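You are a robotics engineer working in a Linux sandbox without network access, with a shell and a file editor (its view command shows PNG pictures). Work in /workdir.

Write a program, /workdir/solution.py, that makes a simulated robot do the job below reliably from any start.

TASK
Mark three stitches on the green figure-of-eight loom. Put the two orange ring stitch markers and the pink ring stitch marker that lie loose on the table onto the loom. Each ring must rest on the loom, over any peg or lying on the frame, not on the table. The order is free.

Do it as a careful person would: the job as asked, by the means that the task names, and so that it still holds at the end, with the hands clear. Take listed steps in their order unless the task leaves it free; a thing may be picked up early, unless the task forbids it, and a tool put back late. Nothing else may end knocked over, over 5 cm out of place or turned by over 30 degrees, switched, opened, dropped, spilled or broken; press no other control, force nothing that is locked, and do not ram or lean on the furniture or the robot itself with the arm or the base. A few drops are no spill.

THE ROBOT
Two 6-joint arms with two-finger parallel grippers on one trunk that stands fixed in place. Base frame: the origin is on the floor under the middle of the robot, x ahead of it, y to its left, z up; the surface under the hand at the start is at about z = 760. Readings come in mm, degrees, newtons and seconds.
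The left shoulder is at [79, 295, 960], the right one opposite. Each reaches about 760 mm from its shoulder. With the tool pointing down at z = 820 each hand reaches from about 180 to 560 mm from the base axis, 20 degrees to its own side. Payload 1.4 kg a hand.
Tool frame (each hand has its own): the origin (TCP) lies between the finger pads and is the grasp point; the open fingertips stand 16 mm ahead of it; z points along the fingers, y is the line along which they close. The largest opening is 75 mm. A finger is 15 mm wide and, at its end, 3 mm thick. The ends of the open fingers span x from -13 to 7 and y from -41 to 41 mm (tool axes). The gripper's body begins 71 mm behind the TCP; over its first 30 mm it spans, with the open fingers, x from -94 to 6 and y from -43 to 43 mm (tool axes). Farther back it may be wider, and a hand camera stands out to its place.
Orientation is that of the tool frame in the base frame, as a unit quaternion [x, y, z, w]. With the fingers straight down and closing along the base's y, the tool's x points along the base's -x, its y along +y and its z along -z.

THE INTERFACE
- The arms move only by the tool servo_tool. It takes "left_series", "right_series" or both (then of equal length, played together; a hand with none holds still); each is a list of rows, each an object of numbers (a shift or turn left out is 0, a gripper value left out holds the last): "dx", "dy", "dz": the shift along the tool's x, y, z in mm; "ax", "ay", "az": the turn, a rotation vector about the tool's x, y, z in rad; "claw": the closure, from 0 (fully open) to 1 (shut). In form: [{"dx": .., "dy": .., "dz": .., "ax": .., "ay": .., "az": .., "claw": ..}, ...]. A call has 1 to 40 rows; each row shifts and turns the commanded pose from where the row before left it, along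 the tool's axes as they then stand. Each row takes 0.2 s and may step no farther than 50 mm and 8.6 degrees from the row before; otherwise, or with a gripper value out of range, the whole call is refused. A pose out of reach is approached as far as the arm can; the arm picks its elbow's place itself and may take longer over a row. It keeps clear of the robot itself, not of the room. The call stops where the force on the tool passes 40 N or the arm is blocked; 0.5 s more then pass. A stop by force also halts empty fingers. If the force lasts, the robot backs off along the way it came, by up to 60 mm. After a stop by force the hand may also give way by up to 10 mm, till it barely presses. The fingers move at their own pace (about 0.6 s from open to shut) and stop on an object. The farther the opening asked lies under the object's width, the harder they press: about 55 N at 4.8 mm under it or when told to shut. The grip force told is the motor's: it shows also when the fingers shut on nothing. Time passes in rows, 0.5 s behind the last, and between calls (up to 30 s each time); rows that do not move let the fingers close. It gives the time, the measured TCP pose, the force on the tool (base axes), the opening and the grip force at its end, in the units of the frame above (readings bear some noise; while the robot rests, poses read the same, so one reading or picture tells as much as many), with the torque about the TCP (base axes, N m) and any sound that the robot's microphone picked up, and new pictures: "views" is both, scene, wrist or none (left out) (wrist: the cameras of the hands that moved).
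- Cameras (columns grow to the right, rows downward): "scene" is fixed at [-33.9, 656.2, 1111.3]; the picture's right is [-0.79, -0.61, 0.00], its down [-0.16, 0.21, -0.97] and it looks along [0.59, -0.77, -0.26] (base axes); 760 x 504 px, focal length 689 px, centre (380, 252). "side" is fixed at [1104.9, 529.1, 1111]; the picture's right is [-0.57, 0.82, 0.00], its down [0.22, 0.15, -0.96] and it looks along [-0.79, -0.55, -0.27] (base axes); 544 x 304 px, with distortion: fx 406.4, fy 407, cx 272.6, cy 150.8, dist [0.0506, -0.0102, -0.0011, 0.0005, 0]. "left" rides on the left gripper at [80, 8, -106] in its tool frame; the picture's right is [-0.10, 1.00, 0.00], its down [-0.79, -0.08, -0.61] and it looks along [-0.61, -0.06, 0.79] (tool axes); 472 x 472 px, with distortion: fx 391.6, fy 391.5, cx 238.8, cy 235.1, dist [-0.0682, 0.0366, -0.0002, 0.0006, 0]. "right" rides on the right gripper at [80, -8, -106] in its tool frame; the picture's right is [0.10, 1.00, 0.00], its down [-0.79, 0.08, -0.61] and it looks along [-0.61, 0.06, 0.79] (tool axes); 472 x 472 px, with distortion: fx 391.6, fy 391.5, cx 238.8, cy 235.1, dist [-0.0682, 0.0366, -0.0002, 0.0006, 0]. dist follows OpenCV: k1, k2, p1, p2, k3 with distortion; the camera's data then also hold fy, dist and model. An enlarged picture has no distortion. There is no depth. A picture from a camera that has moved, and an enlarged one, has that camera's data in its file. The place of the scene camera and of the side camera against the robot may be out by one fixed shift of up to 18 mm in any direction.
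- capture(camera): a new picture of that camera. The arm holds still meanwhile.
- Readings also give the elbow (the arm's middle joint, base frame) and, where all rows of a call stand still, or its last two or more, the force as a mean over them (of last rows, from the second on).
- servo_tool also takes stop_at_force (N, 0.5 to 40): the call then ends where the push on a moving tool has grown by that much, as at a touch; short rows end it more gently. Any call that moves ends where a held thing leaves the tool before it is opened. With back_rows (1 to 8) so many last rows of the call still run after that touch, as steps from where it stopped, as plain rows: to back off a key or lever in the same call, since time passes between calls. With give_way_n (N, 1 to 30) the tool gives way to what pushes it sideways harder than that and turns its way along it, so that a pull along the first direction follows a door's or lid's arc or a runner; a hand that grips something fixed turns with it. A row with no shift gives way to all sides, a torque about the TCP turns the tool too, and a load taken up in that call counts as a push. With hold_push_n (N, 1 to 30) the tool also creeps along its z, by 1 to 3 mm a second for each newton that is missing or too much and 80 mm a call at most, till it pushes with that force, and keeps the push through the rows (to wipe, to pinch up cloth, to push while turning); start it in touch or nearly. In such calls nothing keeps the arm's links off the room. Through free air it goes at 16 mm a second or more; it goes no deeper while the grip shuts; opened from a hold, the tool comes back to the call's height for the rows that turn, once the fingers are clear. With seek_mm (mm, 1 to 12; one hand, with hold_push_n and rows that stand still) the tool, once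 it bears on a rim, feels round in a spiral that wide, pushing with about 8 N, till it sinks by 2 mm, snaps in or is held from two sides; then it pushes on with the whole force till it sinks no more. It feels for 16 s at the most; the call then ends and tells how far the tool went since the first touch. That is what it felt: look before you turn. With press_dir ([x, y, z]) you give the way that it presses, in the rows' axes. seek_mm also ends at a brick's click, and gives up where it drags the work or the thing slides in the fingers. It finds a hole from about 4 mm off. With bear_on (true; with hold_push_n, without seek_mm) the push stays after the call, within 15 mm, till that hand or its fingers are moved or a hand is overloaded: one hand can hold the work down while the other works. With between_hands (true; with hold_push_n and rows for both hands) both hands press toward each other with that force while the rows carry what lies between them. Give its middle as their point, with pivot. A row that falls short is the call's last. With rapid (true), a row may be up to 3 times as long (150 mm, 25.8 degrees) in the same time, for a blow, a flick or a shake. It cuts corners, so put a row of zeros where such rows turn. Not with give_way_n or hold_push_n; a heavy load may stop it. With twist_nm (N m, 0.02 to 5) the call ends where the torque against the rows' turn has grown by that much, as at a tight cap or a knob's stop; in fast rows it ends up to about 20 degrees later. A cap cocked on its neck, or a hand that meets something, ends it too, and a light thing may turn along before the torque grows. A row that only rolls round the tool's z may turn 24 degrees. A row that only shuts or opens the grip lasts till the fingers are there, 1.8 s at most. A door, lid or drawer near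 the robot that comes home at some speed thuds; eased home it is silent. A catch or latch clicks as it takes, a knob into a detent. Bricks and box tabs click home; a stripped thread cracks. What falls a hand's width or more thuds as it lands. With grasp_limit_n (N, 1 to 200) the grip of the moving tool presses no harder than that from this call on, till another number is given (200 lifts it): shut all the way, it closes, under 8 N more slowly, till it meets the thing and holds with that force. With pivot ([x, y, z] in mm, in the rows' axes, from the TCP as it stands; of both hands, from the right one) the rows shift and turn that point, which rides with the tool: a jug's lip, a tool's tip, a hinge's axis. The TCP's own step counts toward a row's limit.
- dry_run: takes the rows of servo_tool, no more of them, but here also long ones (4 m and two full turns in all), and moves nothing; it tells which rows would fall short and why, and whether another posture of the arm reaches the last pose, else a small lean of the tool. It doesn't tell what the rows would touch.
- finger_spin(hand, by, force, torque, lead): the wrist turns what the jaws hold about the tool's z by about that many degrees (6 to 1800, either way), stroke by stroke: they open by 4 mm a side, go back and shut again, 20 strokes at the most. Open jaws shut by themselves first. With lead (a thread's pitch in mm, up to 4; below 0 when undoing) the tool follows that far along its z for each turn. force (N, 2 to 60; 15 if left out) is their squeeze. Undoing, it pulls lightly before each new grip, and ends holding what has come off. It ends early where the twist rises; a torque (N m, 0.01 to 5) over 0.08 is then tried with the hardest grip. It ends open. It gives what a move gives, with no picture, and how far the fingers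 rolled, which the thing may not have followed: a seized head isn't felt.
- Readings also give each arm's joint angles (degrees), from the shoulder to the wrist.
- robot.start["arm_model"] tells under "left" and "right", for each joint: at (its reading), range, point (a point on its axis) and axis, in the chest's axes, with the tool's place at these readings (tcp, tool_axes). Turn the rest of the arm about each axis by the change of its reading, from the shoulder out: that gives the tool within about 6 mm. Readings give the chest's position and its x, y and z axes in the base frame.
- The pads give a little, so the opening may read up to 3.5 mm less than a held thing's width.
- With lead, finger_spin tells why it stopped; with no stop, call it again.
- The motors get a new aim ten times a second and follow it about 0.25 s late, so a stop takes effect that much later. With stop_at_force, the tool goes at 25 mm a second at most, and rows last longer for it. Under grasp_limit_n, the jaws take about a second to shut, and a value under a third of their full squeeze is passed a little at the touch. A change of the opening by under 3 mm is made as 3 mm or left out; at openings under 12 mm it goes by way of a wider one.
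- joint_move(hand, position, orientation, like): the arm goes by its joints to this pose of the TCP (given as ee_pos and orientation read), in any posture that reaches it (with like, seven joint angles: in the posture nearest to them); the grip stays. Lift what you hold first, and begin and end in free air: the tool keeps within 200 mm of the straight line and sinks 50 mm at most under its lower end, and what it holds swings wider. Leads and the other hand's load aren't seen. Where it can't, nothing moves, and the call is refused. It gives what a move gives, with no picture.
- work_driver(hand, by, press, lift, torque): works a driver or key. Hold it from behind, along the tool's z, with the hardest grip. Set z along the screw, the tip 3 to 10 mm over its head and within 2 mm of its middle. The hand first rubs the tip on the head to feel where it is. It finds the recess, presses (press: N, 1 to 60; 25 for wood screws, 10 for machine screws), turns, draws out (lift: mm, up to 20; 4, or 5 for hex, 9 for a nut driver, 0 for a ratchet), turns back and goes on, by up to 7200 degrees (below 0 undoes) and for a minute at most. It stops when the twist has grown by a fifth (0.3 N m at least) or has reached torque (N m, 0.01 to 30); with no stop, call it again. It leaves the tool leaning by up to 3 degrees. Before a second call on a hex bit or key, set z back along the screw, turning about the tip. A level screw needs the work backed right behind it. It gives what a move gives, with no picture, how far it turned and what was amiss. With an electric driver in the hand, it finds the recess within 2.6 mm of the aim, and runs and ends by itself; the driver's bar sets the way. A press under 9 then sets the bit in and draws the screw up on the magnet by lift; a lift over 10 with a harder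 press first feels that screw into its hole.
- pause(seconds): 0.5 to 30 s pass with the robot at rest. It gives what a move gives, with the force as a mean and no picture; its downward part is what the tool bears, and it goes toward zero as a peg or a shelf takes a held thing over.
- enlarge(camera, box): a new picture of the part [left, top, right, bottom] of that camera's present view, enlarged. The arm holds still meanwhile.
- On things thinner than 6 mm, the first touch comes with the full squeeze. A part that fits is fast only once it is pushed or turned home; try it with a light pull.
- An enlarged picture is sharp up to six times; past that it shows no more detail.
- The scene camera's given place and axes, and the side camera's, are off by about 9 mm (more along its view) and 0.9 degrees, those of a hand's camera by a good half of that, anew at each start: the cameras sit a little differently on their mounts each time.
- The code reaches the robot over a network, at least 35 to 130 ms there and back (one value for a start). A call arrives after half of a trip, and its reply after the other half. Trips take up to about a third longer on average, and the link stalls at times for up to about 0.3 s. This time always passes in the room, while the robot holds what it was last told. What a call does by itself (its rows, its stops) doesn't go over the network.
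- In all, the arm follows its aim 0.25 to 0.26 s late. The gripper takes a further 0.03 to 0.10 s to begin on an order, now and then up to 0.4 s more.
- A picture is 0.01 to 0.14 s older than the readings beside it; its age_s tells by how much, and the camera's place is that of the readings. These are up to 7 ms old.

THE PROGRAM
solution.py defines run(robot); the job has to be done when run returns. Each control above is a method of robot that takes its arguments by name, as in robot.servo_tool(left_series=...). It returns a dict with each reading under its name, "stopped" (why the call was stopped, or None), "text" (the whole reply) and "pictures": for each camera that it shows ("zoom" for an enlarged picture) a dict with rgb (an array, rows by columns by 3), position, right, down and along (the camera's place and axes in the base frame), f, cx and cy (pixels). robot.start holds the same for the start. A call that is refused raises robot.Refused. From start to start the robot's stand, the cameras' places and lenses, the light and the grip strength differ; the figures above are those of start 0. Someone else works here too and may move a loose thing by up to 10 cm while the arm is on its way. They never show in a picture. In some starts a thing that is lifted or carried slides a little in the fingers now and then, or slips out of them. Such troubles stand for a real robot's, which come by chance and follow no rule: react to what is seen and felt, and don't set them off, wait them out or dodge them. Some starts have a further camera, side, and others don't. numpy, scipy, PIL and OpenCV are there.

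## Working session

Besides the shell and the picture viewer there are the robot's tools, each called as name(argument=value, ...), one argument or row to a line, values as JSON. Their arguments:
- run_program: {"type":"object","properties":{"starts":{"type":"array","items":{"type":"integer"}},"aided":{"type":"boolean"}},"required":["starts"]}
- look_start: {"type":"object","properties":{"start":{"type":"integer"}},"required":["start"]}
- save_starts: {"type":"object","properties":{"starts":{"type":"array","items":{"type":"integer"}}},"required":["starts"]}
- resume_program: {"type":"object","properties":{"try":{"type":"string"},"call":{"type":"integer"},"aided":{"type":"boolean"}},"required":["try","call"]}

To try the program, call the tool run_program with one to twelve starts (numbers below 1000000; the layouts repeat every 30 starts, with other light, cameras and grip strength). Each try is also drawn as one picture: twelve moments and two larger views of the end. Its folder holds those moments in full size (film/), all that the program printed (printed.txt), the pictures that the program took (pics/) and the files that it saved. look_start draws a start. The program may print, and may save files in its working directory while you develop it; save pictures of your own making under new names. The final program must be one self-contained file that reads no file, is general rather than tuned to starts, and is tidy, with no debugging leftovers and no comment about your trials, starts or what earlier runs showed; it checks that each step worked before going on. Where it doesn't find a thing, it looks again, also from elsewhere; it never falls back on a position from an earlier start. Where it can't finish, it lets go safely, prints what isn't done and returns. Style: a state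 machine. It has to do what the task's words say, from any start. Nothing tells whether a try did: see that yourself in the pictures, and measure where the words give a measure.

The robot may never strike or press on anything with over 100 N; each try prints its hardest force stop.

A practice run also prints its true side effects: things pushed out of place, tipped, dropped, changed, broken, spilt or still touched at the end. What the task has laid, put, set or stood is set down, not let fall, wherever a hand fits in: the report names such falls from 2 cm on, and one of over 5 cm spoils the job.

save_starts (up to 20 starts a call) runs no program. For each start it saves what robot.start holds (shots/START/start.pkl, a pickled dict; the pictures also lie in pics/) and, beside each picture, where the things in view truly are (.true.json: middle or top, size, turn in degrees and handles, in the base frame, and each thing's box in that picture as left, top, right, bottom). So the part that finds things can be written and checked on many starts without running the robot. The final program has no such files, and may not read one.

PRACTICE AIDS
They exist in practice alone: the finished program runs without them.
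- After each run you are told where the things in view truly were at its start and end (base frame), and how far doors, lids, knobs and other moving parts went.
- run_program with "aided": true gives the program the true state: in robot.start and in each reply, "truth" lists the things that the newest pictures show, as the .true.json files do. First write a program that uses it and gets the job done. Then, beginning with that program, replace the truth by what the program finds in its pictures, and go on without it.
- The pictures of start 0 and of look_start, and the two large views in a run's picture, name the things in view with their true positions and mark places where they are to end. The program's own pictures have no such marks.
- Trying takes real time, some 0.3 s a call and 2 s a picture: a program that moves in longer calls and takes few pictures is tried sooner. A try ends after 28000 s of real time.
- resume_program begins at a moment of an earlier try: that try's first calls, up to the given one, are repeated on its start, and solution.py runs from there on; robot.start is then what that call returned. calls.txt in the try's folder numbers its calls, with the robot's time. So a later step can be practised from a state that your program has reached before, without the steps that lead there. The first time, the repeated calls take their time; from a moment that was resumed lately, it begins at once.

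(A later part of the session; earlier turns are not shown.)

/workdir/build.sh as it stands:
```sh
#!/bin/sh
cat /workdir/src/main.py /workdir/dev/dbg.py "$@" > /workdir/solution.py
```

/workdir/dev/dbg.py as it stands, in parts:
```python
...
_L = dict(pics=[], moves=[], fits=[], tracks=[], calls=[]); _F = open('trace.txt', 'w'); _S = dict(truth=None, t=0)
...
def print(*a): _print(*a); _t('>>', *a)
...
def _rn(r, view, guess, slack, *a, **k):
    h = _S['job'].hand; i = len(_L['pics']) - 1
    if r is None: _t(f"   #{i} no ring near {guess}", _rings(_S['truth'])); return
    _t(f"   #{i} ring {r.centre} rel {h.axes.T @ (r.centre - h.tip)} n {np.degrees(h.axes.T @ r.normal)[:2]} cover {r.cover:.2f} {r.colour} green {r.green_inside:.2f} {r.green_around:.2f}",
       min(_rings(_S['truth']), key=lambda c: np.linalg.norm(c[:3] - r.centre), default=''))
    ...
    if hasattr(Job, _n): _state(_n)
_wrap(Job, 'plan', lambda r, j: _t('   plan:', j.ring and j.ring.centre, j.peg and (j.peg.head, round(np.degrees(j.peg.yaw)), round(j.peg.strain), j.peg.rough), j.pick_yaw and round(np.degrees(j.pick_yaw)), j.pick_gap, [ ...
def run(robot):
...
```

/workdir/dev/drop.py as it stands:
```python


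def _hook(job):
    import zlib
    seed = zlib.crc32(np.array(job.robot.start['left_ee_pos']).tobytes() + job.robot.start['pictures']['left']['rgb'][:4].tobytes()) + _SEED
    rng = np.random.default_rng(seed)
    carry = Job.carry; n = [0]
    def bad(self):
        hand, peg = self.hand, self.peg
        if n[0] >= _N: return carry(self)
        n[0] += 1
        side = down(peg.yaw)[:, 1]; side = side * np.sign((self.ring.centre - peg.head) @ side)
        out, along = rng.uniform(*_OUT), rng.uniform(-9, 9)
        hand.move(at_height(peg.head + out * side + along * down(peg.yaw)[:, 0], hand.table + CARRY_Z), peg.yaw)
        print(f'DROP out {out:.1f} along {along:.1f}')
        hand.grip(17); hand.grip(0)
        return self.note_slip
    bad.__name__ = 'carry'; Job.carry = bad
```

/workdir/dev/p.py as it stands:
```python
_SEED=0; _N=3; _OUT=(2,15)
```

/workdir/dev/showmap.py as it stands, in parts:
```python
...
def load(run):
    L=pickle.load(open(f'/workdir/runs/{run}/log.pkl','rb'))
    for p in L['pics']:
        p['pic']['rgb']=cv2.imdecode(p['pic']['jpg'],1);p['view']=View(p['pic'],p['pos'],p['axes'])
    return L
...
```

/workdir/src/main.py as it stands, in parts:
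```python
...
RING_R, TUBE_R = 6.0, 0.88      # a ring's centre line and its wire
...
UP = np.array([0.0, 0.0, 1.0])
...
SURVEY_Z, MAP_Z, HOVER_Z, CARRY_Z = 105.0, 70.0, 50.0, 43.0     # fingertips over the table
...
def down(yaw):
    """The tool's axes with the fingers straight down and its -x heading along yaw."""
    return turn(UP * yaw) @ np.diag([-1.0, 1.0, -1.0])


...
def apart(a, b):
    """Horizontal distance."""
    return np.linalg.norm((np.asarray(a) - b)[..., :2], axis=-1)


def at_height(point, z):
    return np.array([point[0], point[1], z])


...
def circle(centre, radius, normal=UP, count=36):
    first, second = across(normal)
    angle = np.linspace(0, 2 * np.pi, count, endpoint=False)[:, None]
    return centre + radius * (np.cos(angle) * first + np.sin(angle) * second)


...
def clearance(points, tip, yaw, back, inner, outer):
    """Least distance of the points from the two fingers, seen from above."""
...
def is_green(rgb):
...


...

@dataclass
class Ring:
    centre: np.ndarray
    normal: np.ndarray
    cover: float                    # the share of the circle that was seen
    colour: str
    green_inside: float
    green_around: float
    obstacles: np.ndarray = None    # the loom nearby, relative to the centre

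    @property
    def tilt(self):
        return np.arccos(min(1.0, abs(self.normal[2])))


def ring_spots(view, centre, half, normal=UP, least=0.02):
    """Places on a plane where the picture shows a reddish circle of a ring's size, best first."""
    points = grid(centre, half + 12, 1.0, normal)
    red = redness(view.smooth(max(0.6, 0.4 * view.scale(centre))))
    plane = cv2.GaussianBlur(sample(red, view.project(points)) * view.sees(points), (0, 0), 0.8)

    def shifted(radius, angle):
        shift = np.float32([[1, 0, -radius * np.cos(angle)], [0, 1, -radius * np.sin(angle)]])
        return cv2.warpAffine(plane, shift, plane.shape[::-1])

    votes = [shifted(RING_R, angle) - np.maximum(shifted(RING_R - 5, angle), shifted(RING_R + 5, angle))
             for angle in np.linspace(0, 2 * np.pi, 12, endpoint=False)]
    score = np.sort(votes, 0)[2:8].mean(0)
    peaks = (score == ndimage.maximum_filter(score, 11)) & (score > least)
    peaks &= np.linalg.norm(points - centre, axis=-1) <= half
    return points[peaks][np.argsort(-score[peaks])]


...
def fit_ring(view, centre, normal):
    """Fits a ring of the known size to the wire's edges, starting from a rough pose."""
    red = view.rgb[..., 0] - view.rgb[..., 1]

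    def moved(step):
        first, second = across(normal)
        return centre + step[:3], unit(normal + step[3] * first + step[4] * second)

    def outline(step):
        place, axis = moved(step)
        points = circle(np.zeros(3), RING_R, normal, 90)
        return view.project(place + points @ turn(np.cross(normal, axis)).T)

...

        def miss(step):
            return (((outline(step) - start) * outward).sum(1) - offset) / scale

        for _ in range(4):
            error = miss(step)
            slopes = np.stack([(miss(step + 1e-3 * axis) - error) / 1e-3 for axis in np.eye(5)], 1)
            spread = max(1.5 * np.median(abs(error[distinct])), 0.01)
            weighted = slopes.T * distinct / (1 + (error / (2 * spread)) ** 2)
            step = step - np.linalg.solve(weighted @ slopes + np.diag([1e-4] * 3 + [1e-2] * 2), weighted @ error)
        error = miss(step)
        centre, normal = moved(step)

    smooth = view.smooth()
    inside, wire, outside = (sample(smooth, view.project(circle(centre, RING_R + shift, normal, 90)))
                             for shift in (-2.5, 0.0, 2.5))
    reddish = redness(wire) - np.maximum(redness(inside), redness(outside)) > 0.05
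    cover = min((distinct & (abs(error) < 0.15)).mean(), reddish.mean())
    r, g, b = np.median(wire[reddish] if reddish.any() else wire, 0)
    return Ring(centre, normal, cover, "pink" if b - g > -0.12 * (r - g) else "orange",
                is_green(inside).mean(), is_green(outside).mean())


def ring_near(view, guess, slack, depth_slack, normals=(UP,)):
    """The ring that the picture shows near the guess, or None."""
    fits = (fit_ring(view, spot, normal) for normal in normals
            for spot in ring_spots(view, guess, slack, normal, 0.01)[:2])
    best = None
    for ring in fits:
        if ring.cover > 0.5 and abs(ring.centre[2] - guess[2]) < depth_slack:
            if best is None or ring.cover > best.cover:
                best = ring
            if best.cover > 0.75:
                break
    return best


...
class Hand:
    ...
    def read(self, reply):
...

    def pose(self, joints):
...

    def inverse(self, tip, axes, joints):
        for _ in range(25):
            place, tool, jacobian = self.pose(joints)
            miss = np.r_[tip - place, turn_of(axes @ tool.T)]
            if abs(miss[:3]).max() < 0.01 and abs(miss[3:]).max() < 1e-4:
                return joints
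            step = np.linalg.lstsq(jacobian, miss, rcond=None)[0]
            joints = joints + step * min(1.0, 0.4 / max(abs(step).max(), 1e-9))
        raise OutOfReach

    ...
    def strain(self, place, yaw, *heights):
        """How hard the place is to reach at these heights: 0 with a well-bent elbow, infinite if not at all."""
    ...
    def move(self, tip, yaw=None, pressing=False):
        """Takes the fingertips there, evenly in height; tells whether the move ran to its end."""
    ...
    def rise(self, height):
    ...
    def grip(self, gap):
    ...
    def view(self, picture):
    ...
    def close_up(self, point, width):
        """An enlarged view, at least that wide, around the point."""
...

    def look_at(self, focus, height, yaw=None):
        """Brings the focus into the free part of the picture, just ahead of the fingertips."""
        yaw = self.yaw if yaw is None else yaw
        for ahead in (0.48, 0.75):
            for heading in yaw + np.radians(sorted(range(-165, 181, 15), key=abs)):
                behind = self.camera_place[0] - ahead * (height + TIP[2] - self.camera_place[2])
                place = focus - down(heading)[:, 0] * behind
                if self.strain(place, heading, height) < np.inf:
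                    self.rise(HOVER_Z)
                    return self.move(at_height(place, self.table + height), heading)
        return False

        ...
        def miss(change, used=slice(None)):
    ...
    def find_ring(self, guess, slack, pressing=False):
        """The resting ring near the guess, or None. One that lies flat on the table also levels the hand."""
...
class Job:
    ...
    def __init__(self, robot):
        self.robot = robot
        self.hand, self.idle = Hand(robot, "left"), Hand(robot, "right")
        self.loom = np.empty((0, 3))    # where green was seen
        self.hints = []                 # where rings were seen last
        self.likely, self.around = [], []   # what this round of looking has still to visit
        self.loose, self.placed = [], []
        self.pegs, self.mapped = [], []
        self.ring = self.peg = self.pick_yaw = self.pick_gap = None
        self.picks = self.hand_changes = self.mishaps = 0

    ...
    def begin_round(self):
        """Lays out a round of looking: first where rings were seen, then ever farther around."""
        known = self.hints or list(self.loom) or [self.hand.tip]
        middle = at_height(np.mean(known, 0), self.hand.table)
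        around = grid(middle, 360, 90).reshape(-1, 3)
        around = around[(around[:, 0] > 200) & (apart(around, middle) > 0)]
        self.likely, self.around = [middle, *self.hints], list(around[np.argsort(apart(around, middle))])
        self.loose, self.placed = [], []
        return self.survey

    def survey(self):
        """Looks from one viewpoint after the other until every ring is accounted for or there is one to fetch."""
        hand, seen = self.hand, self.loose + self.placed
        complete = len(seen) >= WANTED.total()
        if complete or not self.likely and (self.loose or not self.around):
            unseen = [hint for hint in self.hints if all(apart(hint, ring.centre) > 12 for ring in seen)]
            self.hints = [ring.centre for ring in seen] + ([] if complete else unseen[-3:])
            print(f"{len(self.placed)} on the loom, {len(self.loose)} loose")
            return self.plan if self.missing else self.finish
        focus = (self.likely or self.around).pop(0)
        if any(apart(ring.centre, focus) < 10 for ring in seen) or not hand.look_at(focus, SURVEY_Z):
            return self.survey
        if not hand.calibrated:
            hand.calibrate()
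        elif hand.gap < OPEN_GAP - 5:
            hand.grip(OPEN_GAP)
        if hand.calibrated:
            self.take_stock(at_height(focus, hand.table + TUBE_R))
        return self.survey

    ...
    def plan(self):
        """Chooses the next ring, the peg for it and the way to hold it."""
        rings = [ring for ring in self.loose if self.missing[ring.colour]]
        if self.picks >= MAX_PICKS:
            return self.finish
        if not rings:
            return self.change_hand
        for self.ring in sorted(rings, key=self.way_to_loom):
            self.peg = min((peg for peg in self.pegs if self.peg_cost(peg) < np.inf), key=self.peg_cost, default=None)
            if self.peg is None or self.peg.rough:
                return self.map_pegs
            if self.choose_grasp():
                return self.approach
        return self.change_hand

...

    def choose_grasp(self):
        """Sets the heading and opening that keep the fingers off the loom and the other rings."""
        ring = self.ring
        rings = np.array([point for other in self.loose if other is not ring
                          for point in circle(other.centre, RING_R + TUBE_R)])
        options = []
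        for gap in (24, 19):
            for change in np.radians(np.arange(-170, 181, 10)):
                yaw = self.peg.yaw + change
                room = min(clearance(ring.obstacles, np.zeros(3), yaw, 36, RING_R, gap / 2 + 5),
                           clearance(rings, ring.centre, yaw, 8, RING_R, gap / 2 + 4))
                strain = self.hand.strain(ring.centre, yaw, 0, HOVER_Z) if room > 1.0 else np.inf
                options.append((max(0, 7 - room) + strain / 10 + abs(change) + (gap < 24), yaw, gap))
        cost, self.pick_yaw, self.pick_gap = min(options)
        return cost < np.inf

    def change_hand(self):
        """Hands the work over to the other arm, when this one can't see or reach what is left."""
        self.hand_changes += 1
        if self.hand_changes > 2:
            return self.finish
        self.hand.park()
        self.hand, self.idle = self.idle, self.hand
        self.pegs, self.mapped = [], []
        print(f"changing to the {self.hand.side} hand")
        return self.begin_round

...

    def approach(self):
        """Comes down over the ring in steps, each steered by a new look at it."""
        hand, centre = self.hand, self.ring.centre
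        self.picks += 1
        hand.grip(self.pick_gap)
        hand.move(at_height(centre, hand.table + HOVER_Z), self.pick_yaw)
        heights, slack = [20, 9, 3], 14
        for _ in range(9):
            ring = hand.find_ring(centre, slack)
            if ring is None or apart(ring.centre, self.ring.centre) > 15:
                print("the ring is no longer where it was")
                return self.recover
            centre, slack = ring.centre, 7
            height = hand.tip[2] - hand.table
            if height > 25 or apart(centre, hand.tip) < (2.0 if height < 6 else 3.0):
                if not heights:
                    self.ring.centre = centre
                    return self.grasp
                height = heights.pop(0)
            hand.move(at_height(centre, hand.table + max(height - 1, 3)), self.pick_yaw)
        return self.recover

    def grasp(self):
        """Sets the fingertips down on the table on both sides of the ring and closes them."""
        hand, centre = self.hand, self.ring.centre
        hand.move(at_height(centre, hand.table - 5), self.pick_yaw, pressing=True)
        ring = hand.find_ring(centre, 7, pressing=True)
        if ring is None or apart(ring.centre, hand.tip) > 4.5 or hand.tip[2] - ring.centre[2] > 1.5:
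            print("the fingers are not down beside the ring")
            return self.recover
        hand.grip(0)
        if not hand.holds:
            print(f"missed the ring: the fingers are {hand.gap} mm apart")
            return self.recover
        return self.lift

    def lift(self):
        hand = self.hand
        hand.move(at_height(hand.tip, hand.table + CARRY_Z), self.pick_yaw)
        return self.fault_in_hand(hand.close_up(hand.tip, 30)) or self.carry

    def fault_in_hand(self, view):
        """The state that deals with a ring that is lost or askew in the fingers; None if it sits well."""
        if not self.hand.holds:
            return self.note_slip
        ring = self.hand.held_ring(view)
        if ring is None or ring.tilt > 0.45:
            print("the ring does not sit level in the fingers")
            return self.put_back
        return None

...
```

```bash
cd /workdir; ls runs | tail -4; sed -n '/DROP out 12.5/,$p' runs/015_start13/trace.txt | grep -vE "^(survey|begin|plan call|recover|note)|grip |heads" | cut -c1-215 | tail -48
```

```text
014_start9
015_start10
015_start11
015_start13
   plan: [341.06 -71.8  763.44] (array([ 303.84, -126.11,  794.78]), 47, 0, np.False_) -123 19 [([342.0, -89.0], 61, np.False_), ([356.0, -80.0], 61, np.False_), ([326.0, -144.0], 126, np.False_), ([316.0, -158.0], 
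change_hand call 106 table 760.9 lean [0.76 1.83 0.  ]
   move t=116.3 l to [270.1  379.9  960.94] yaw 17 elb 107 err [0.41 2.45 2.71] tilt [0.17 0.54] F [3.4, 0.4, 1.2] gap 74.9 
>> changing to the right hand
   move t=121.0 r to [317.57 -74.55 865.  ] yaw -17 elb 98 err [-1.    2.29 -0.5 ] tilt [-0.49  0.52] F [-3.5, -3.4, -1.1] gap 74.9 
   calibrated True [  73.61   -7.45 -107.63]
   #60 ring [376.7  -55.48 773.48] rel [-51.88  33.28  91.11] n [-2.63 -4.5 ] cover 0.84 pink green 0.86 0.70 [377.0, -62.0, 772.0, 6]
   #61 ring [345.43 -54.68 761.24] rel [-21.84  24.75 103.47] n [ 1.18 -0.96] cover 1.00 orange green 0.00 0.01 [345.0, -60.0, 761.0, 0]
   #62 ring [331.84 -88.71 773.58] rel [-20.47  -9.42  91.56] n [-4.62 -2.79] cover 0.86 orange green 1.00 0.72 [334.0, -92.0, 772.0, 6]
>> 2 on the loom, 1 loose
   plan: [342.95 -56.6  761.08] None -123 19 []
map_pegs call 121 table 760.2 lean [-0.06  1.51  0.  ]
   move t=129.9 r to [331.01 -55.58 830.2 ] yaw -17 elb 97 err [ 1.9  -0.18  0.25] tilt [0.09 0.14] F [-0.9, -2.4, 0.7] gap 74.9 
   plan: [342.95 -56.6  761.08] (array([ 309.19, -111.87,  792.2 ]), 50, 0, np.True_) -123 19 [([309.0, -112.0], 81, np.True_), ([320.0, -99.0], 121, np.True_), ([399.0, -72.0], 139, np.True_)]
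map_pegs call 129 table 760.2 lean [-0.06  1.51  0.  ]
   move t=135.4 r to [ 296.72 -126.65  830.2 ] yaw 50 elb 113 err [2.3  0.26 1.95] tilt [0.52 0.08] F [2.2, 0.7, 0.0] gap 74.9 
   plan: [342.95 -56.6  761.08] (array([ 308.32, -110.41,  792.2 ]), 49, 0, np.False_) 129 24 [([313.0, -156.0], 125, np.False_), ([322.0, -142.0], 116, np.False_), ([331.0, -128.0], 106, np.False_), ([307.0, -172.0
approach call 136 table 760.2 lean [-0.06  1.51  0.  ]
   move t=144.8 r to [342.95 -56.6  810.2 ] yaw 129 elb 104 err [-2.85 -1.8  -1.48] tilt [-0.37 -0.35] F [-2.2, -2.4, 0.7] gap 24.0 
   #76 ring [342.58 -53.48 762.44] rel [-2.3  -5.43 46.24] n [-0.05 -0.43] cover 0.68 orange green 0.00 0.40 [345.0, -60.0, 761.0, 0]
   move t=146.7 r to [342.58 -53.48 779.2 ] yaw 129 elb 105 err [1.02 0.69 0.72] tilt [0.01 0.06] F [-0.3, 0.0, 1.4] gap 24.0 
   #77 ring [342.54 -52.65 761.33] rel [-0.76  0.75 18.59] n [-0.35  0.38] cover 0.58 orange green 0.00 0.47 [345.0, -60.0, 761.0, 0]
   move t=148.3 r to [342.54 -52.65 768.2 ] yaw 129 elb 106 err [ 0.36 -0.25  0.62] tilt [-0.01  0.03] F [-0.7, 0.1, 0.7] gap 24.0 
   #78 no ring near [342.54 -52.65 761.33] [[334.0, -92.0, 772.0, 6], [377.0, -62.0, 772.0, 6], [345.0, -60.0, 761.0, 0]]
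>> the ring is no longer where it was
   move t=150.3 r to [342.89 -52.89 810.2 ] yaw 129 elb 103 err [ 0.67 -0.8   0.32] tilt [0.22 0.01] F [-0.2, -1.2, -1.8] gap 24.0 
   move t=152.4 r to [373.24 -95.02 865.2 ] yaw 129 elb 99 err [-0.06 -0.38  0.67] tilt [0.27 0.02] F [-0.5, -0.5, -2.5] gap 24.0 
   #80 ring [375.12 -57.93 772.64] rel [-27.78 -25.12  94.45] n [ 6.77 -0.27] cover 0.83 pink green 0.89 0.86 [377.0, -62.0, 772.0, 6]
   #81 ring [332.63 -89.43 773.52] rel [-30.18  27.73  93.48] n [ 6.8  -0.75] cover 0.87 orange green 1.00 0.90 [334.0, -92.0, 772.0, 6]
   #82 ring [342.51 -56.54 760.64] rel [-49.46  -0.68 106.4 ] n [-1.1   0.24] cover 0.59 orange green 0.00 0.48 [345.0, -60.0, 761.0, 0]
>> 2 on the loom, 1 loose
   plan: [342.51 -56.54 760.64] (array([ 308.32, -110.41,  792.2 ]), 49, 0, np.False_) -121 19 [([313.0, -156.0], 146, np.False_), ([322.0, -142.0], 140, np.False_), ([331.0, -128.0], 133, np.False_), ([307.0, -172.
change_hand call 150 table 760.2 lean [-0.06  1.51  0.  ]
   move t=158.9 r to [ 270.1 -380.1  960.2] yaw -17 elb 107 err [2.11 0.32 2.36] tilt [ 0.5  -0.31] F [3.2, -1.3, 1.0] gap 74.9 
>> changing to the left hand
   move t=165.0 l to [321.77 -76.71 865.94] yaw 17 elb 60 err [-3.81 -2.51 -0.33] tilt [-0.51 -0.36] F [-3.7, 4.9, -0.2] gap 74.9 
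   #84 ring [341.68 -70.7  763.31] rel [-26.22   1.6  102.03] n [1.92 0.02] cover 1.00 orange green 0.00 0.02 [345.0, -60.0, 761.0, 0]
   #85 ring [ 327.36 -102.67  776.72] rel [ -4.54 -25.1   89.45] n [-2.48 -5.12] cover 0.86 orange green 1.00 0.72 [334.0, -92.0, 772.0, 6]
   #86 ring [370.93 -73.07 775.96] rel [-54.85  -9.46  88.97] n [-0.18 -5.17] cover 0.68 pink green 0.98 0.68 [377.0, -62.0, 772.0, 6]
>> 2 on the loom, 1 loose
   plan: [340.03 -70.92 763.59] None -121 19 []
map_pegs call 156 table 762.7 lean [0.08 2.26 0.  ]
   move t=167.1 l to [335.95 -78.51 832.71] yaw 17 elb 61 err [ 1.51 -0.62 -0.16] tilt [ 0.25 -0.15] F [-0.5, -0.2, 1.0] gap 74.9 
   plan: [340.03 -70.92 763.59] (array([357.42, -78.49, 794.71]), 30, 0, np.False_) -140 19 [([340.0, -129.0], 143, np.True_), ([352.0, -118.0], 118, np.False_), ([366.0, -106.0], 129, np.False_), ([317.0, -112.0], 
change_hand call 164 table 762.7 lean [0.08 2.26 0.  ]
finish call 164 table 762.7 lean [0.08 2.26 0.  ]
>> not done: 1 orange ring marker(s) not on the loom
   move t=174.8 l to [270.1  379.9  962.71] yaw 17 elb 107 err [1.92 1.07 1.53] tilt [0.61 0.32] F [2.8, 0.3, 0.0] gap 74.9 
```

```bash
cd /workdir && python dev/showmap.py 015_start13 4 350 59 61 76 77 78 79 82 84; grep -E "DROP|ring \[|no ring|>>" runs/015_start11/trace.txt | sed -n '/changing/,$p' | grep -vE "772.0|>> 2" | cut -c1-170 | head -40
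```

```text
>> changing to the right hand
   #93 ring [408.47  -2.23 761.07] rel [-31.04  30.88 103.92] n [-0.42 -1.53] cover 1.00 pink green 0.00 0.00 [411.0, -5.0, 761.0, 0]
   #110 ring [405.52  -6.42 760.87] rel [-3.15  2.84 49.06] n [ 0.88 -0.78] cover 0.67 pink green 0.00 0.36 [411.0, -5.0, 761.0, 0]
   #111 ring [405.32  -5.33 759.74] rel [-1.43  0.41 19.51] n [ 1.09 -0.34] cover 0.52 pink green 0.14 0.47 [411.0, -5.0, 761.0, 0]
>> the ring is no longer where it was
   #116 ring [408.74  -7.29 760.58] rel [-37.4  -13.31 104.77] n [ 0.5  -0.72] cover 0.68 pink green 0.00 0.41 [411.0, -5.0, 761.0, 0]
   #117 ring [405.63  -6.11 760.85] rel [-2.82 -0.14 48.38] n [-0.81  0.03] cover 0.69 pink green 0.00 0.37 [411.0, -5.0, 761.0, 0]
   #118 ring [405.71  -5.74 759.78] rel [ 0.35  1.58 19.95] n [ 1.05 -0.33] cover 0.54 pink green 0.17 0.43 [411.0, -5.0, 761.0, 0]
>> the ring is no longer where it was
   #123 ring [408.7   -7.48 760.7 ] rel [-37.07 -13.37 103.99] n [ 0.62 -1.15] cover 0.67 pink green 0.00 0.40 [411.0, -5.0, 761.0, 0]
   #124 ring [405.92  -6.45 760.37] rel [-1.89  1.54 49.49] n [ 0.89 -0.7 ] cover 0.73 pink green 0.17 0.27 [411.0, -5.0, 761.0, 0]
   #125 ring [406.34  -6.51 760.42] rel [ 0.43 -0.57 16.24] n [ 1.55 -0.71] cover 0.63 pink green 0.39 0.29 [411.0, -5.0, 761.0, 0]
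   #126 ring [407.16  -7.76 760.31] rel [1.01 1.78 8.84] n [ 1.63 -0.95] cover 0.71 pink green 0.49 0.30 [411.0, -5.0, 761.0, 0]
   #127 ring [407.2   -7.68 760.06] rel [1.08 1.86 8.69] n [ 1.52 -0.91] cover 0.71 pink green 0.50 0.30 [411.0, -5.0, 761.0, 0]
   #128 ring [407.86  -8.28 759.51] rel [1.07 2.06 8.44] n [ 2.51 -1.34] cover 0.70 pink green 0.47 0.30 [411.0, -5.0, 761.0, 0]
>> the fingers are not down beside the ring
   #132 ring [408.7   -7.62 760.94] rel [-34.71 -16.76 101.78] n [-0.01 -0.41] cover 0.63 pink green 0.09 0.37 [411.0, -5.0, 761.0, 0]
   #133 ring [405.35  -6.44 760.8 ] rel [-2.32  1.36 49.54] n [ 0.15 -0.66] cover 0.69 pink green 0.00 0.36 [411.0, -5.0, 761.0, 0]
   #134 ring [405.5   -5.62 759.62] rel [-1.54  2.2  20.4 ] n [ 0.66 -0.28] cover 0.53 pink green 0.19 0.44 [411.0, -5.0, 761.0, 0]
>> the ring is no longer where it was
   #139 ring [408.72  -7.41 760.9 ] rel [-39.15 -15.59 103.2 ] n [ 0.61 -0.85] cover 0.67 pink green 0.00 0.40 [411.0, -5.0, 761.0, 0]
   #140 ring [405.84  -6.45 760.36] rel [-1.73  1.   48.8 ] n [ 0.74 -0.81] cover 0.73 pink green 0.14 0.28 [411.0, -5.0, 761.0, 0]
   #141 ring [406.07  -6.41 760.27] rel [-0.54  0.96 18.19] n [ 1.82 -1.04] cover 0.67 pink green 0.39 0.28 [411.0, -5.0, 761.0, 0]
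   #142 ring [405.86  -6.26 760.22] rel [0.75 1.8  9.04] n [ 2.05 -1.2 ] cover 0.70 pink green 0.47 0.29 [411.0, -5.0, 761.0, 0]
   #143 ring [407.18  -7.42 759.91] rel [0.88 1.94 8.65] n [ 2.23 -1.41] cover 0.70 pink green 0.47 0.29 [411.0, -5.0, 761.0, 0]
   #144 ring [407.78  -8.12 759.28] rel [1.12 2.34 8.27] n [ 2.24 -1.23] cover 0.71 pink green 0.47 0.29 [411.0, -5.0, 761.0, 0]
>> the fingers are not down beside the ring
   #148 ring [408.79  -7.38 760.91] rel [-35.28 -17.61 100.45] n [-0.31  0.78] cover 0.67 pink green 0.13 0.34 [411.0, -5.0, 761.0, 0]
   #149 ring [405.89  -6.61 760.41] rel [-2.23  2.38 48.84] n [ 0.9  -1.11] cover 0.77 pink green 0.17 0.24 [411.0, -5.0, 761.0, 0]
   #150 ring [406.43  -6.19 760.63] rel [-0.98  0.2  17.93] n [ 1.26 -0.92] cover 0.67 pink green 0.39 0.28 [411.0, -5.0, 761.0, 0]
   #151 ring [406.57  -6.72 760.35] rel [0.6  2.14 8.8 ] n [ 2.08 -1.04] cover 0.72 pink green 0.47 0.28 [411.0, -5.0, 761.0, 0]
   #152 ring [407.33  -7.89 759.86] rel [0.62 2.19 8.69] n [ 1.95 -1.01] cover 0.72 pink green 0.47 0.28 [411.0, -5.0, 761.0, 0]
   #153 ring [407.82  -8.02 759.35] rel [1.67 2.52 0.29] n [ 2.26 -1.14] cover 0.73 pink green 0.63 0.28 [411.0, -5.0, 761.0, 0]
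   #154 ring [404.03 -11.35 797.89] rel [ 1.49 -0.03 -0.53] n [2.32 0.47] cover 0.93 pink green 0.00 0.00 [408.0, -8.0, 798.0, 1]
   #155 ring [363.23 -52.46 799.13] rel [ 2.14 -0.04 -0.36] n [2.65 1.92] cover 0.92 pink green 0.63 0.36 [366.0, -53.0, 799.0, 4]
      peg [366.85 -56.04 791.21] shift [ 0.91 -2.81  0.  ] off ring [-0.66 -5.08  7.9 ] [366.0, -53.0, 799.0, 4]
      peg [366.85 -55.91 791.21] shift [0.   0.13 0.  ] off ring [-0.73 -0.3   4.94] [369.0, -57.0, 797.0, 4]
      peg [366.63 -55.65 791.21] shift [-0.22  0.26  0.  ] off ring [-0.05  0.16 -0.46] [369.0, -57.0, 791.0, 4]
      peg [366.07 -54.9  791.21] shift [-0.57  0.75  0.  ] off ring [-2.03  0.18 -7.97] [368.0, -58.0, 784.0, 3]
      peg [366.13 -54.76 791.21] shift [0.07 0.14 0.  ] off ring [  1.3   -0.06 -14.39] [371.0, -56.0, 777.0, 4]
```

View /workdir/view/a.png

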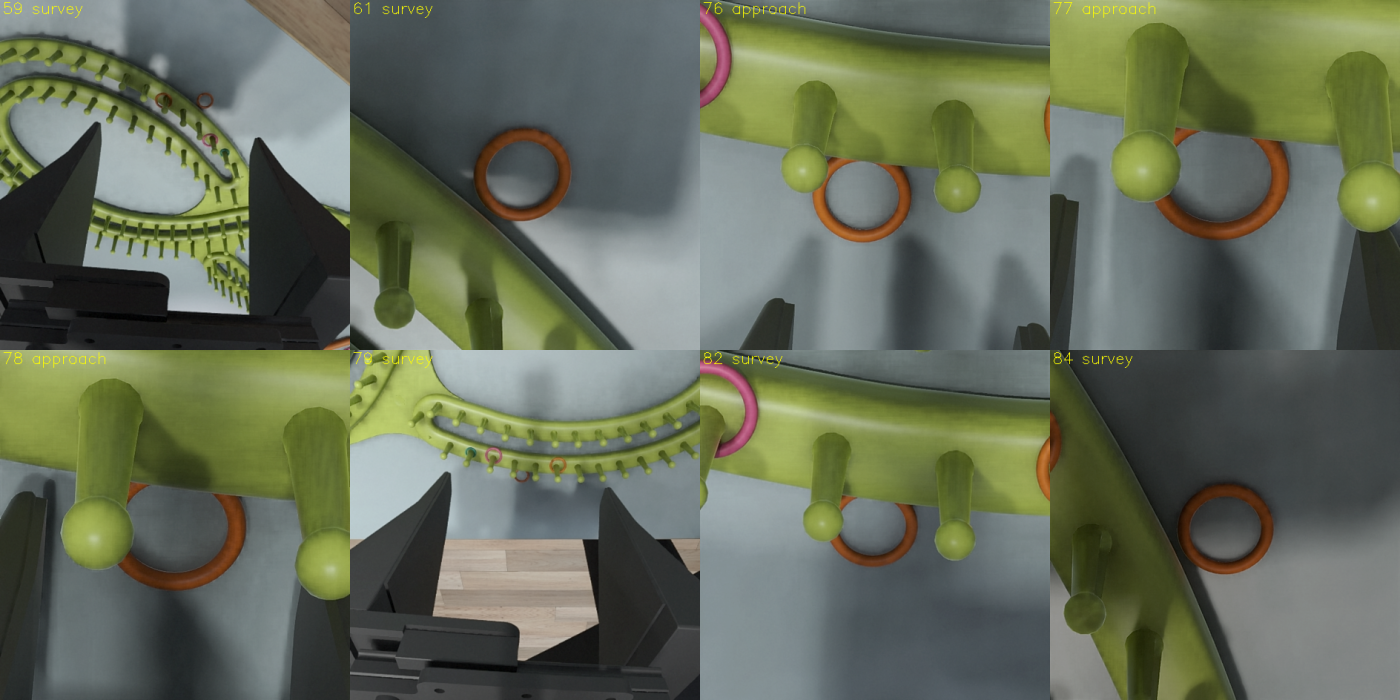

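```bash
cd /workdir && python - <<'E'
s=open('src/main.py').read()
def rep(a,b,n=1):
    global s
    assert s.count(a)==n,(s.count(a),a)
    s=s.replace(a,b)
# ---- fit with a weak pull to the rough pose, and a share that the loom hides
rep('''    cover: float                    # the share of the circle that was seen
''','''    cover: float                    # the share of the circle that was seen
    hidden: float                   # the share that lies behind the loom
''')
rep('''    """Fits a ring of the known size to the wire's edges, starting from a rough pose."""
    red = view.rgb[..., 0] - view.rgb[..., 1]
''','''    """Fits a ring of the known size to the wire's edges; what they leave open stays near the rough pose given."""
    red = view.rgb[..., 0] - view.rgb[..., 1]
    rough = np.r_[centre[2], normal]
''')
rep('''        def miss(step):
            return (((outline(step) - start) * outward).sum(1) - offset) / scale

        for _ in range(4):
            error = miss(step)
            slopes = np.stack([(miss(step + 1e-3 * axis) - error) / 1e-3 for axis in np.eye(5)], 1)
            spread = max(1.5 * np.median(abs(error[distinct])), 0.01)
            weighted = slopes.T * distinct / (1 + (error / (2 * spread)) ** 2)
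            step = step - np.linalg.solve(weighted @ slopes + np.diag([1e-4] * 3 + [1e-2] * 2), weighted @ error)
        error = miss(step)
''','''        def miss(step):
            drift = (np.hstack(moved(step))[2:] - rough) * [0.04, 0.5, 0.5, 0.5]
            return np.r_[(((outline(step) - start) * outward).sum(1) - offset) / scale, drift]

        for _ in range(4):
            misses = miss(step)
            slopes = np.stack([(miss(step + 1e-3 * axis) - misses) / 1e-3 for axis in np.eye(5)], 1)
            error = misses[:-4]
            spread = max(1.5 * np.median(abs(error[distinct])), 0.01)
            weighted = slopes.T * np.r_[distinct / (1 + (error / (2 * spread)) ** 2), np.ones(4)]
            step = step - np.linalg.solve(weighted @ slopes + 1e-4 * np.eye(5), weighted @ misses)
        error = miss(step)[:-4]
''')
rep('''    return Ring(centre, normal, cover, "pink" if b - g > -0.12 * (r - g) else "orange",
''','''    return Ring(centre, normal, cover, is_green(wire).mean(), "pink" if b - g > -0.12 * (r - g) else "orange",
''')
rep('''            for spot in ring_spots(view, guess, slack, normal, 0.01)[:2])
''','''            for spot in [*ring_spots(view, guess, slack, normal, 0.01, 4)[:2], guess])
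''')
rep('''        if ring.cover > 0.5 and abs(ring.centre[2] - guess[2]) < depth_slack:
''','''        plain = ring.cover > 0.5 or ring.cover > 0.25 and ring.cover + ring.hidden > 0.75
        if plain and abs(ring.centre[2] - guess[2]) < depth_slack:
''')
rep('''def ring_spots(view, centre, half, normal=UP, least=0.02):
    """Places on a plane where the picture shows a reddish circle of a ring's size, best first."""
''','''def ring_spots(view, centre, half, normal=UP, least=0.02, gaps=2):
    """Places on a plane where the picture shows a reddish circle of a ring's size, best first.

    So many of its twelve parts as gaps tells may be missing at no cost.
    """
''')
rep('np.sort(votes, 0)[2:8].mean(0)','np.sort(votes, 0)[gaps:gaps + 6].mean(0)')
# ---- grasp
rep('''def ring_spots(''','''@dataclass
class Grasp:
    yaw: float
    gap: float
    inset: float    # how far the ring lies towards the fingers' front edge

    def tip(self, centre, z):
        return at_height(centre - self.inset * down(self.yaw)[:, 0], z)


def ring_spots(''')
a=s.index('    def choose_grasp(self):'); b=s.index('    def change_hand(self):')
s=s[:a]+'''    def choose_hold(self):
        """The way to hold the ring that keeps the fingers off the loom and the other rings, or None."""
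        ring = self.ring
        frame = ring.centre + ring.obstacles
        rings = np.array([point for other in self.loose if other is not ring
                          for point in circle(other.centre, RING_R + TUBE_R)])

        def cost(hold):
            tip = hold.tip(ring.centre, 0)
            room = min(clearance(frame, tip, hold.yaw, 36, RING_R, hold.gap / 2 + 5),
                       clearance(rings, tip, hold.yaw, 8, RING_R, hold.gap / 2 + 4) + 1.5)
            if room < 2.0 - self.hand_changes:
                return np.inf
            return (max(0, 7 - room) + self.hand.strain(tip, hold.yaw, 0, HOVER_Z) / 10
                    + abs(hold.yaw - self.peg.yaw) + (hold.gap < 24) + hold.inset / 2)

        best = min((Hold(self.peg.yaw + change, gap, inset) for change in np.radians(np.arange(-170, 181, 10))
                    for gap, inset in ((24, 0), (19, 0), (24, 3), (19, 3))), key=cost)
        return best if cost(best) < np.inf else None

'''+s[b:]
rep('class Grasp:','class Hold:')
rep('''            if self.choose_grasp():
''','''            self.hold = self.choose_hold()
            if self.hold:
''')
rep('self.ring = self.peg = self.pick_yaw = self.pick_gap = None','self.ring = self.peg = self.hold = None')
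rep('self.hand_changes > 2','self.hand_changes > 4')
a=s.index('    def approach(self):'); b=s.index('    def fault_in_hand(self')
s=s[:a]+'''    def approach(self):
        """Comes down over the ring in steps, each steered by a new look at it."""
        hand, hold, centre = self.hand, self.hold, self.ring.centre
        self.picks += 1
        hand.grip(hold.gap)
        hand.move(hold.tip(centre, hand.table + HOVER_Z), hold.yaw)
        heights, slack = [20, 9, 3], 14
        for _ in range(9):
            ring = hand.find_ring(centre, slack)
            if ring is None or apart(ring.centre, self.ring.centre) > 15:
                print("the ring is not to be seen where it was")
                return self.recover
            centre, slack = ring.centre, 7
            height = hand.tip[2] - hand.table
            if height > 25 or apart(hold.tip(centre, 0), hand.tip) < (2.0 if height < 6 else 3.0):
                if not heights:
                    self.ring.centre = centre
                    return self.grasp
                height = heights.pop(0)
            hand.move(hold.tip(centre, hand.table + max(height - 1, 3)), hold.yaw)
        return self.recover

    def grasp(self):
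        """Sets the fingertips down on the table on both sides of the ring and closes them."""
        hand, hold, centre = self.hand, self.hold, self.ring.centre
        hand.move(hold.tip(centre, hand.table - 5), hold.yaw, pressing=True)
        ring = hand.find_ring(centre, 7, pressing=True)
        centre = ring.centre if ring else centre
        if apart(hold.tip(centre, 0), hand.tip) > 4.5 or hand.tip[2] - centre[2] > 2.5:
            print("the fingers are not down beside the ring")
            return self.recover
        hand.grip(0)
        if not hand.holds:
            print(f"missed the ring: the fingers are {hand.gap} mm apart")
            return self.recover
        return self.lift

    def lift(self):
        hand = self.hand
        hand.move(at_height(hand.tip, hand.table + CARRY_Z), self.hold.yaw)
        return self.fault_in_hand(hand.close_up(hand.tip, 30)) or self.carry

'''+s[b:]
rep('''        hand = self.hand
        hand.rise(CARRY_Z)
        hand.move(at_height(self.ring.centre, hand.table + CARRY_Z), self.pick_yaw)
        hand.move(at_height(self.ring.centre, hand.table + 6), self.pick_yaw)
        hand.move(at_height(self.ring.centre, hand.table - 3), self.pick_yaw, pressing=True)
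        hand.grip(self.pick_gap)
''','''        hand, hold = self.hand, self.hold
        hand.rise(CARRY_Z)
        for height in (CARRY_Z, 6, -3):
            hand.move(hold.tip(self.ring.centre, hand.table + height), hold.yaw, pressing=height < 0)
        hand.grip(hold.gap)
''')
# ---- other viewpoints from another side
rep('''        self.likely, self.around = [middle, *self.hints], list(around[np.argsort(apart(around, middle))])
''','''        around = around[np.argsort(apart(around, middle))]
        self.likely = [(middle, self.hand.yaw)] + [(hint, self.hand.heading_to(hint)) for hint in self.hints]
        self.around = [(place, self.hand.heading_to(place)) for place in around]
''')
rep('focus = (self.likely or self.around).pop(0)','focus, yaw = (self.likely or self.around).pop(0)')
rep('not hand.look_at(focus, SURVEY_Z):','not hand.look_at(focus, SURVEY_Z, yaw):')
rep('''    def look_at(self, focus, height, yaw=None):
        """Brings the focus into the free part of the picture, just ahead of the fingertips."""
        yaw = self.yaw if yaw is None else yaw
''','''    def look_at(self, focus, height, yaw):
        """Brings the focus into the free part of the picture, just ahead of the fingertips."""
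''')
rep('''    def inverse(self, tip, axes, joints):
''','''    def heading_to(self, place):
        return np.arctan2(*(place - self.chain.base)[1::-1])

    def inverse(self, tip, axes, joints):
''')
open('src/main.py','w').write(s)
d=open('dev/dbg.py').read()
d=d.replace("j.pick_yaw and round(np.degrees(j.pick_yaw)), j.pick_gap,","j.hold and (round(np.degrees(j.hold.yaw)), j.hold.gap, j.hold.inset),")
d=d.replace("cover {r.cover:.2f}","cover {r.cover:.2f}+{r.hidden:.2f}")
d=d.replace("    h = _S['job'].hand; i = len(_L['pics']) - 1\n","    h = _S['job'].hand; i = len(_L['pics']) - 1\n    _L['fits'].append(dict(i=i, guess=np.array(guess), slack=slack, a=a, got=r and replace(r)))\n")
open('dev/dbg.py','w').write(d)
E
cat > dev/t2.py <<'E'
import sys,re;sys.path.insert(0,'/workdir/dev')
from showmap import *
np.set_printoptions(precision=2,suppress=True)
import time
for run in sys.argv[1:]:
    L=load(run)
    for line in open(f'/workdir/runs/{run}/trace.txt'):
        m=re.match(r'\s+#(\d+) (no ring near|ring) \[([^\]]+)\](.*cover (\S+))?',line)
        if not m: continue
        i=int(m[1]);c=np.array(m[3].split(),float);p=L['pics'][i]
        if p['state'] not in('approach','grasp','survey'): continue
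        old=float(m[5].split('+')[0]) if m[5] else 0
        g=c+[1,-1,0] if old<.75 else c+[1,-1,3]
        r=ring_near(p['view'],g,7,22)
        if old<0.75 or r is None or np.linalg.norm(r.centre-c)>0.4:
            print(run,i,p['state'],old,r and (r.centre-c,round(r.cover,2),round(r.hidden,2),round(np.degrees(r.tilt),1)))
E
python dev/t2.py 015_start13 015_start11 | cut -c1-150 | sed 's/np.float64//g' | head -60
```

```text
015_start13 35 survey 0.86 (array([-0.44, -0.07,  1.07]), (0.86), (0.12), (6.5))
015_start13 36 survey 0.99 (array([-0.2 , -0.18,  0.33]), (1.0), (0.0), (0.2))
015_start13 51 survey 0.87 (array([-0.15, -0.08,  0.46]), (0.87), (0.12), (7.4))
015_start13 52 survey 0.71 (array([ 0.01,  0.01, -0.04]), (0.71), (0.26), (5.6))
015_start13 60 survey 0.84 (array([-0.23, -0.01,  0.37]), (0.84), (0.12), (5.7))
015_start13 76 approach 0.68 (array([-0.,  0., -0.]), (0.68), (0.23), (0.9))
015_start13 77 approach 0.58 (array([ 0.01, -0.01,  0.02]), (0.58), (0.39), (0.5))
015_start13 78 approach 0 (array([-0.1 ,  0.14,  0.08]), (0.5), (0.46), (0.6))
015_start13 82 survey 0.59 (array([-0.02,  0.02, -0.04]), (0.59), (0.37), (1.2))
015_start13 86 survey 0.68 (array([ 0.02,  0.  , -0.03]), (0.68), (0.27), (5.3))
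015_start11 15 survey 0.6 (array([-0.03, -0.01,  0.03]), (0.6), (0.0), (1.4))
015_start11 32 survey 1.0 (array([-0.2 , -0.12,  0.34]), (1.0), (0.0), (0.3))
015_start11 40 survey 1.0 (array([-0.2 , -0.06,  0.52]), (1.0), (0.0), (0.4))
015_start11 42 survey 1.0 (array([-0.2 , -0.15,  0.33]), (1.0), (0.0), (0.4))
015_start11 50 survey 1.0 (array([-0.2 , -0.07,  0.54]), (1.0), (0.0), (0.3))
015_start11 52 survey 1.0 (array([-0.21, -0.16,  0.35]), (1.0), (0.0), (0.1))
015_start11 66 survey 1.0 (array([-0.19, -0.06,  0.48]), (1.0), (0.0), (0.6))
015_start11 68 survey 1.0 (array([-0.21, -0.16,  0.34]), (1.0), (0.0), (0.3))
015_start11 85 survey 0.74 (array([ 0.01, -0.  , -0.02]), (0.76), (0.18), (6.1))
015_start11 110 approach 0.67 (array([-0.  ,  0.  ,  0.01]), (0.67), (0.26), (1.1))
015_start11 111 approach 0.52 (array([-0.01,  0.01, -0.01]), (0.52), (0.41), (1.3))
015_start11 112 approach 0 (array([ 0.29, -0.28, -0.17]), (0.5), (0.47), (1.1))
015_start11 116 survey 0.68 (array([-0.  ,  0.01, -0.01]), (0.68), (0.24), (0.8))
015_start11 117 approach 0.69 (array([-0.01, -0.  , -0.  ]), (0.69), (0.23), (0.8))
015_start11 118 approach 0.54 (array([-0.01,  0.  , -0.01]), (0.54), (0.39), (1.0))
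015_start11 119 approach 0 (array([-0.21,  0.25, -0.18]), (0.48), (0.48), (1.6))
015_start11 123 survey 0.67 (array([-0.05,  0.08, -0.14]), (0.69), (0.23), (0.9))
015_start11 124 approach 0.73 (array([ 0.  , -0.01,  0.01]), (0.73), (0.2), (1.3))
015_start11 125 approach 0.63 (array([ 0.,  0., -0.]), (0.63), (0.28), (1.7))
015_start11 126 approach 0.71 (array([0., 0., 0.]), (0.71), (0.26), (1.9))
015_start11 127 approach 0.71 (array([ 0.01, -0.  ,  0.  ]), (0.71), (0.26), (1.7))
015_start11 128 grasp 0.7 (array([-0., -0.,  0.]), (0.7), (0.26), (2.4))
015_start11 132 survey 0.63 (array([-0., -0., -0.]), (0.63), (0.29), (0.5))
015_start11 133 approach 0.69 (array([ 0., -0.,  0.]), (0.69), (0.22), (0.8))
015_start11 134 approach 0.53 (array([ 0.  , -0.01,  0.01]), (0.53), (0.39), (0.7))
015_start11 135 approach 0 (array([ 0.22, -0.09,  0.  ]), (0.49), (0.46), (1.0))
015_start11 139 survey 0.67 (array([ 0.  ,  0.01, -0.01]), (0.67), (0.23), (1.2))
015_start11 140 approach 0.73 (array([ 0.01, -0.  ,  0.01]), (0.73), (0.18), (1.1))
015_start11 141 approach 0.67 (array([-0.  ,  0.01,  0.  ]), (0.67), (0.27), (2.0))
015_start11 142 approach 0.7 (array([-0., -0.,  0.]), (0.7), (0.24), (2.1))
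015_start11 143 approach 0.7 (array([ 0.  , -0.  ,  0.01]), (0.7), (0.24), (2.4))
015_start11 144 grasp 0.71 (array([-0., -0.,  0.]), (0.71), (0.23), (2.3))
015_start11 148 survey 0.67 (array([ 0.  , -0.  , -0.01]), (0.67), (0.24), (0.3))
015_start11 150 approach 0.67 (array([-0.  , -0.  ,  0.01]), (0.67), (0.26), (1.6))
015_start11 151 approach 0.72 (array([ 0., -0.,  0.]), (0.72), (0.22), (2.0))
015_start11 152 approach 0.72 (array([0.  , 0.  , 0.01]), (0.72), (0.22), (1.9))
015_start11 153 grasp 0.73 (array([-0.  ,  0.  ,  0.01]), (0.73), (0.22), (2.0))
015_start11 162 survey 0.7 (array([-0.01, -0.  , -0.  ]), (0.7), (0.26), (6.0))
015_start11 163 survey 0.73 (array([ 0., -0., -0.]), (0.73), (0.23), (1.7))
```

```bash
cd /workdir && sed -i 's/\[0.04, 0.5, 0.5, 0.5\]/[0.012, 0.3, 0.3, 0.3]/' src/main.py && python dev/t2.py 015_start13 | cut -c1-150 | sed 's/np.float64//g' | head; echo "_SEED=1; _N=4; _OUT=(4,16)" > dev/p.py; ./build.sh dev/drop.py dev/p.py
```

```text
015_start13 52 survey 0.71 (array([ 0.01,  0.01, -0.03]), (0.71), (0.26), (5.6))
015_start13 76 approach 0.68 (array([ 0., -0.,  0.]), (0.68), (0.23), (0.9))
015_start13 77 approach 0.58 (array([ 0.01, -0.01,  0.02]), (0.58), (0.39), (0.5))
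015_start13 78 approach 0 (array([-0.05,  0.1 ,  0.18]), (0.5), (0.46), (0.6))
015_start13 82 survey 0.59 (array([-0.04,  0.04, -0.09]), (0.59), (0.37), (1.2))
015_start13 86 survey 0.68 (array([ 0.01,  0.  , -0.01]), (0.68), (0.27), (5.3))
```

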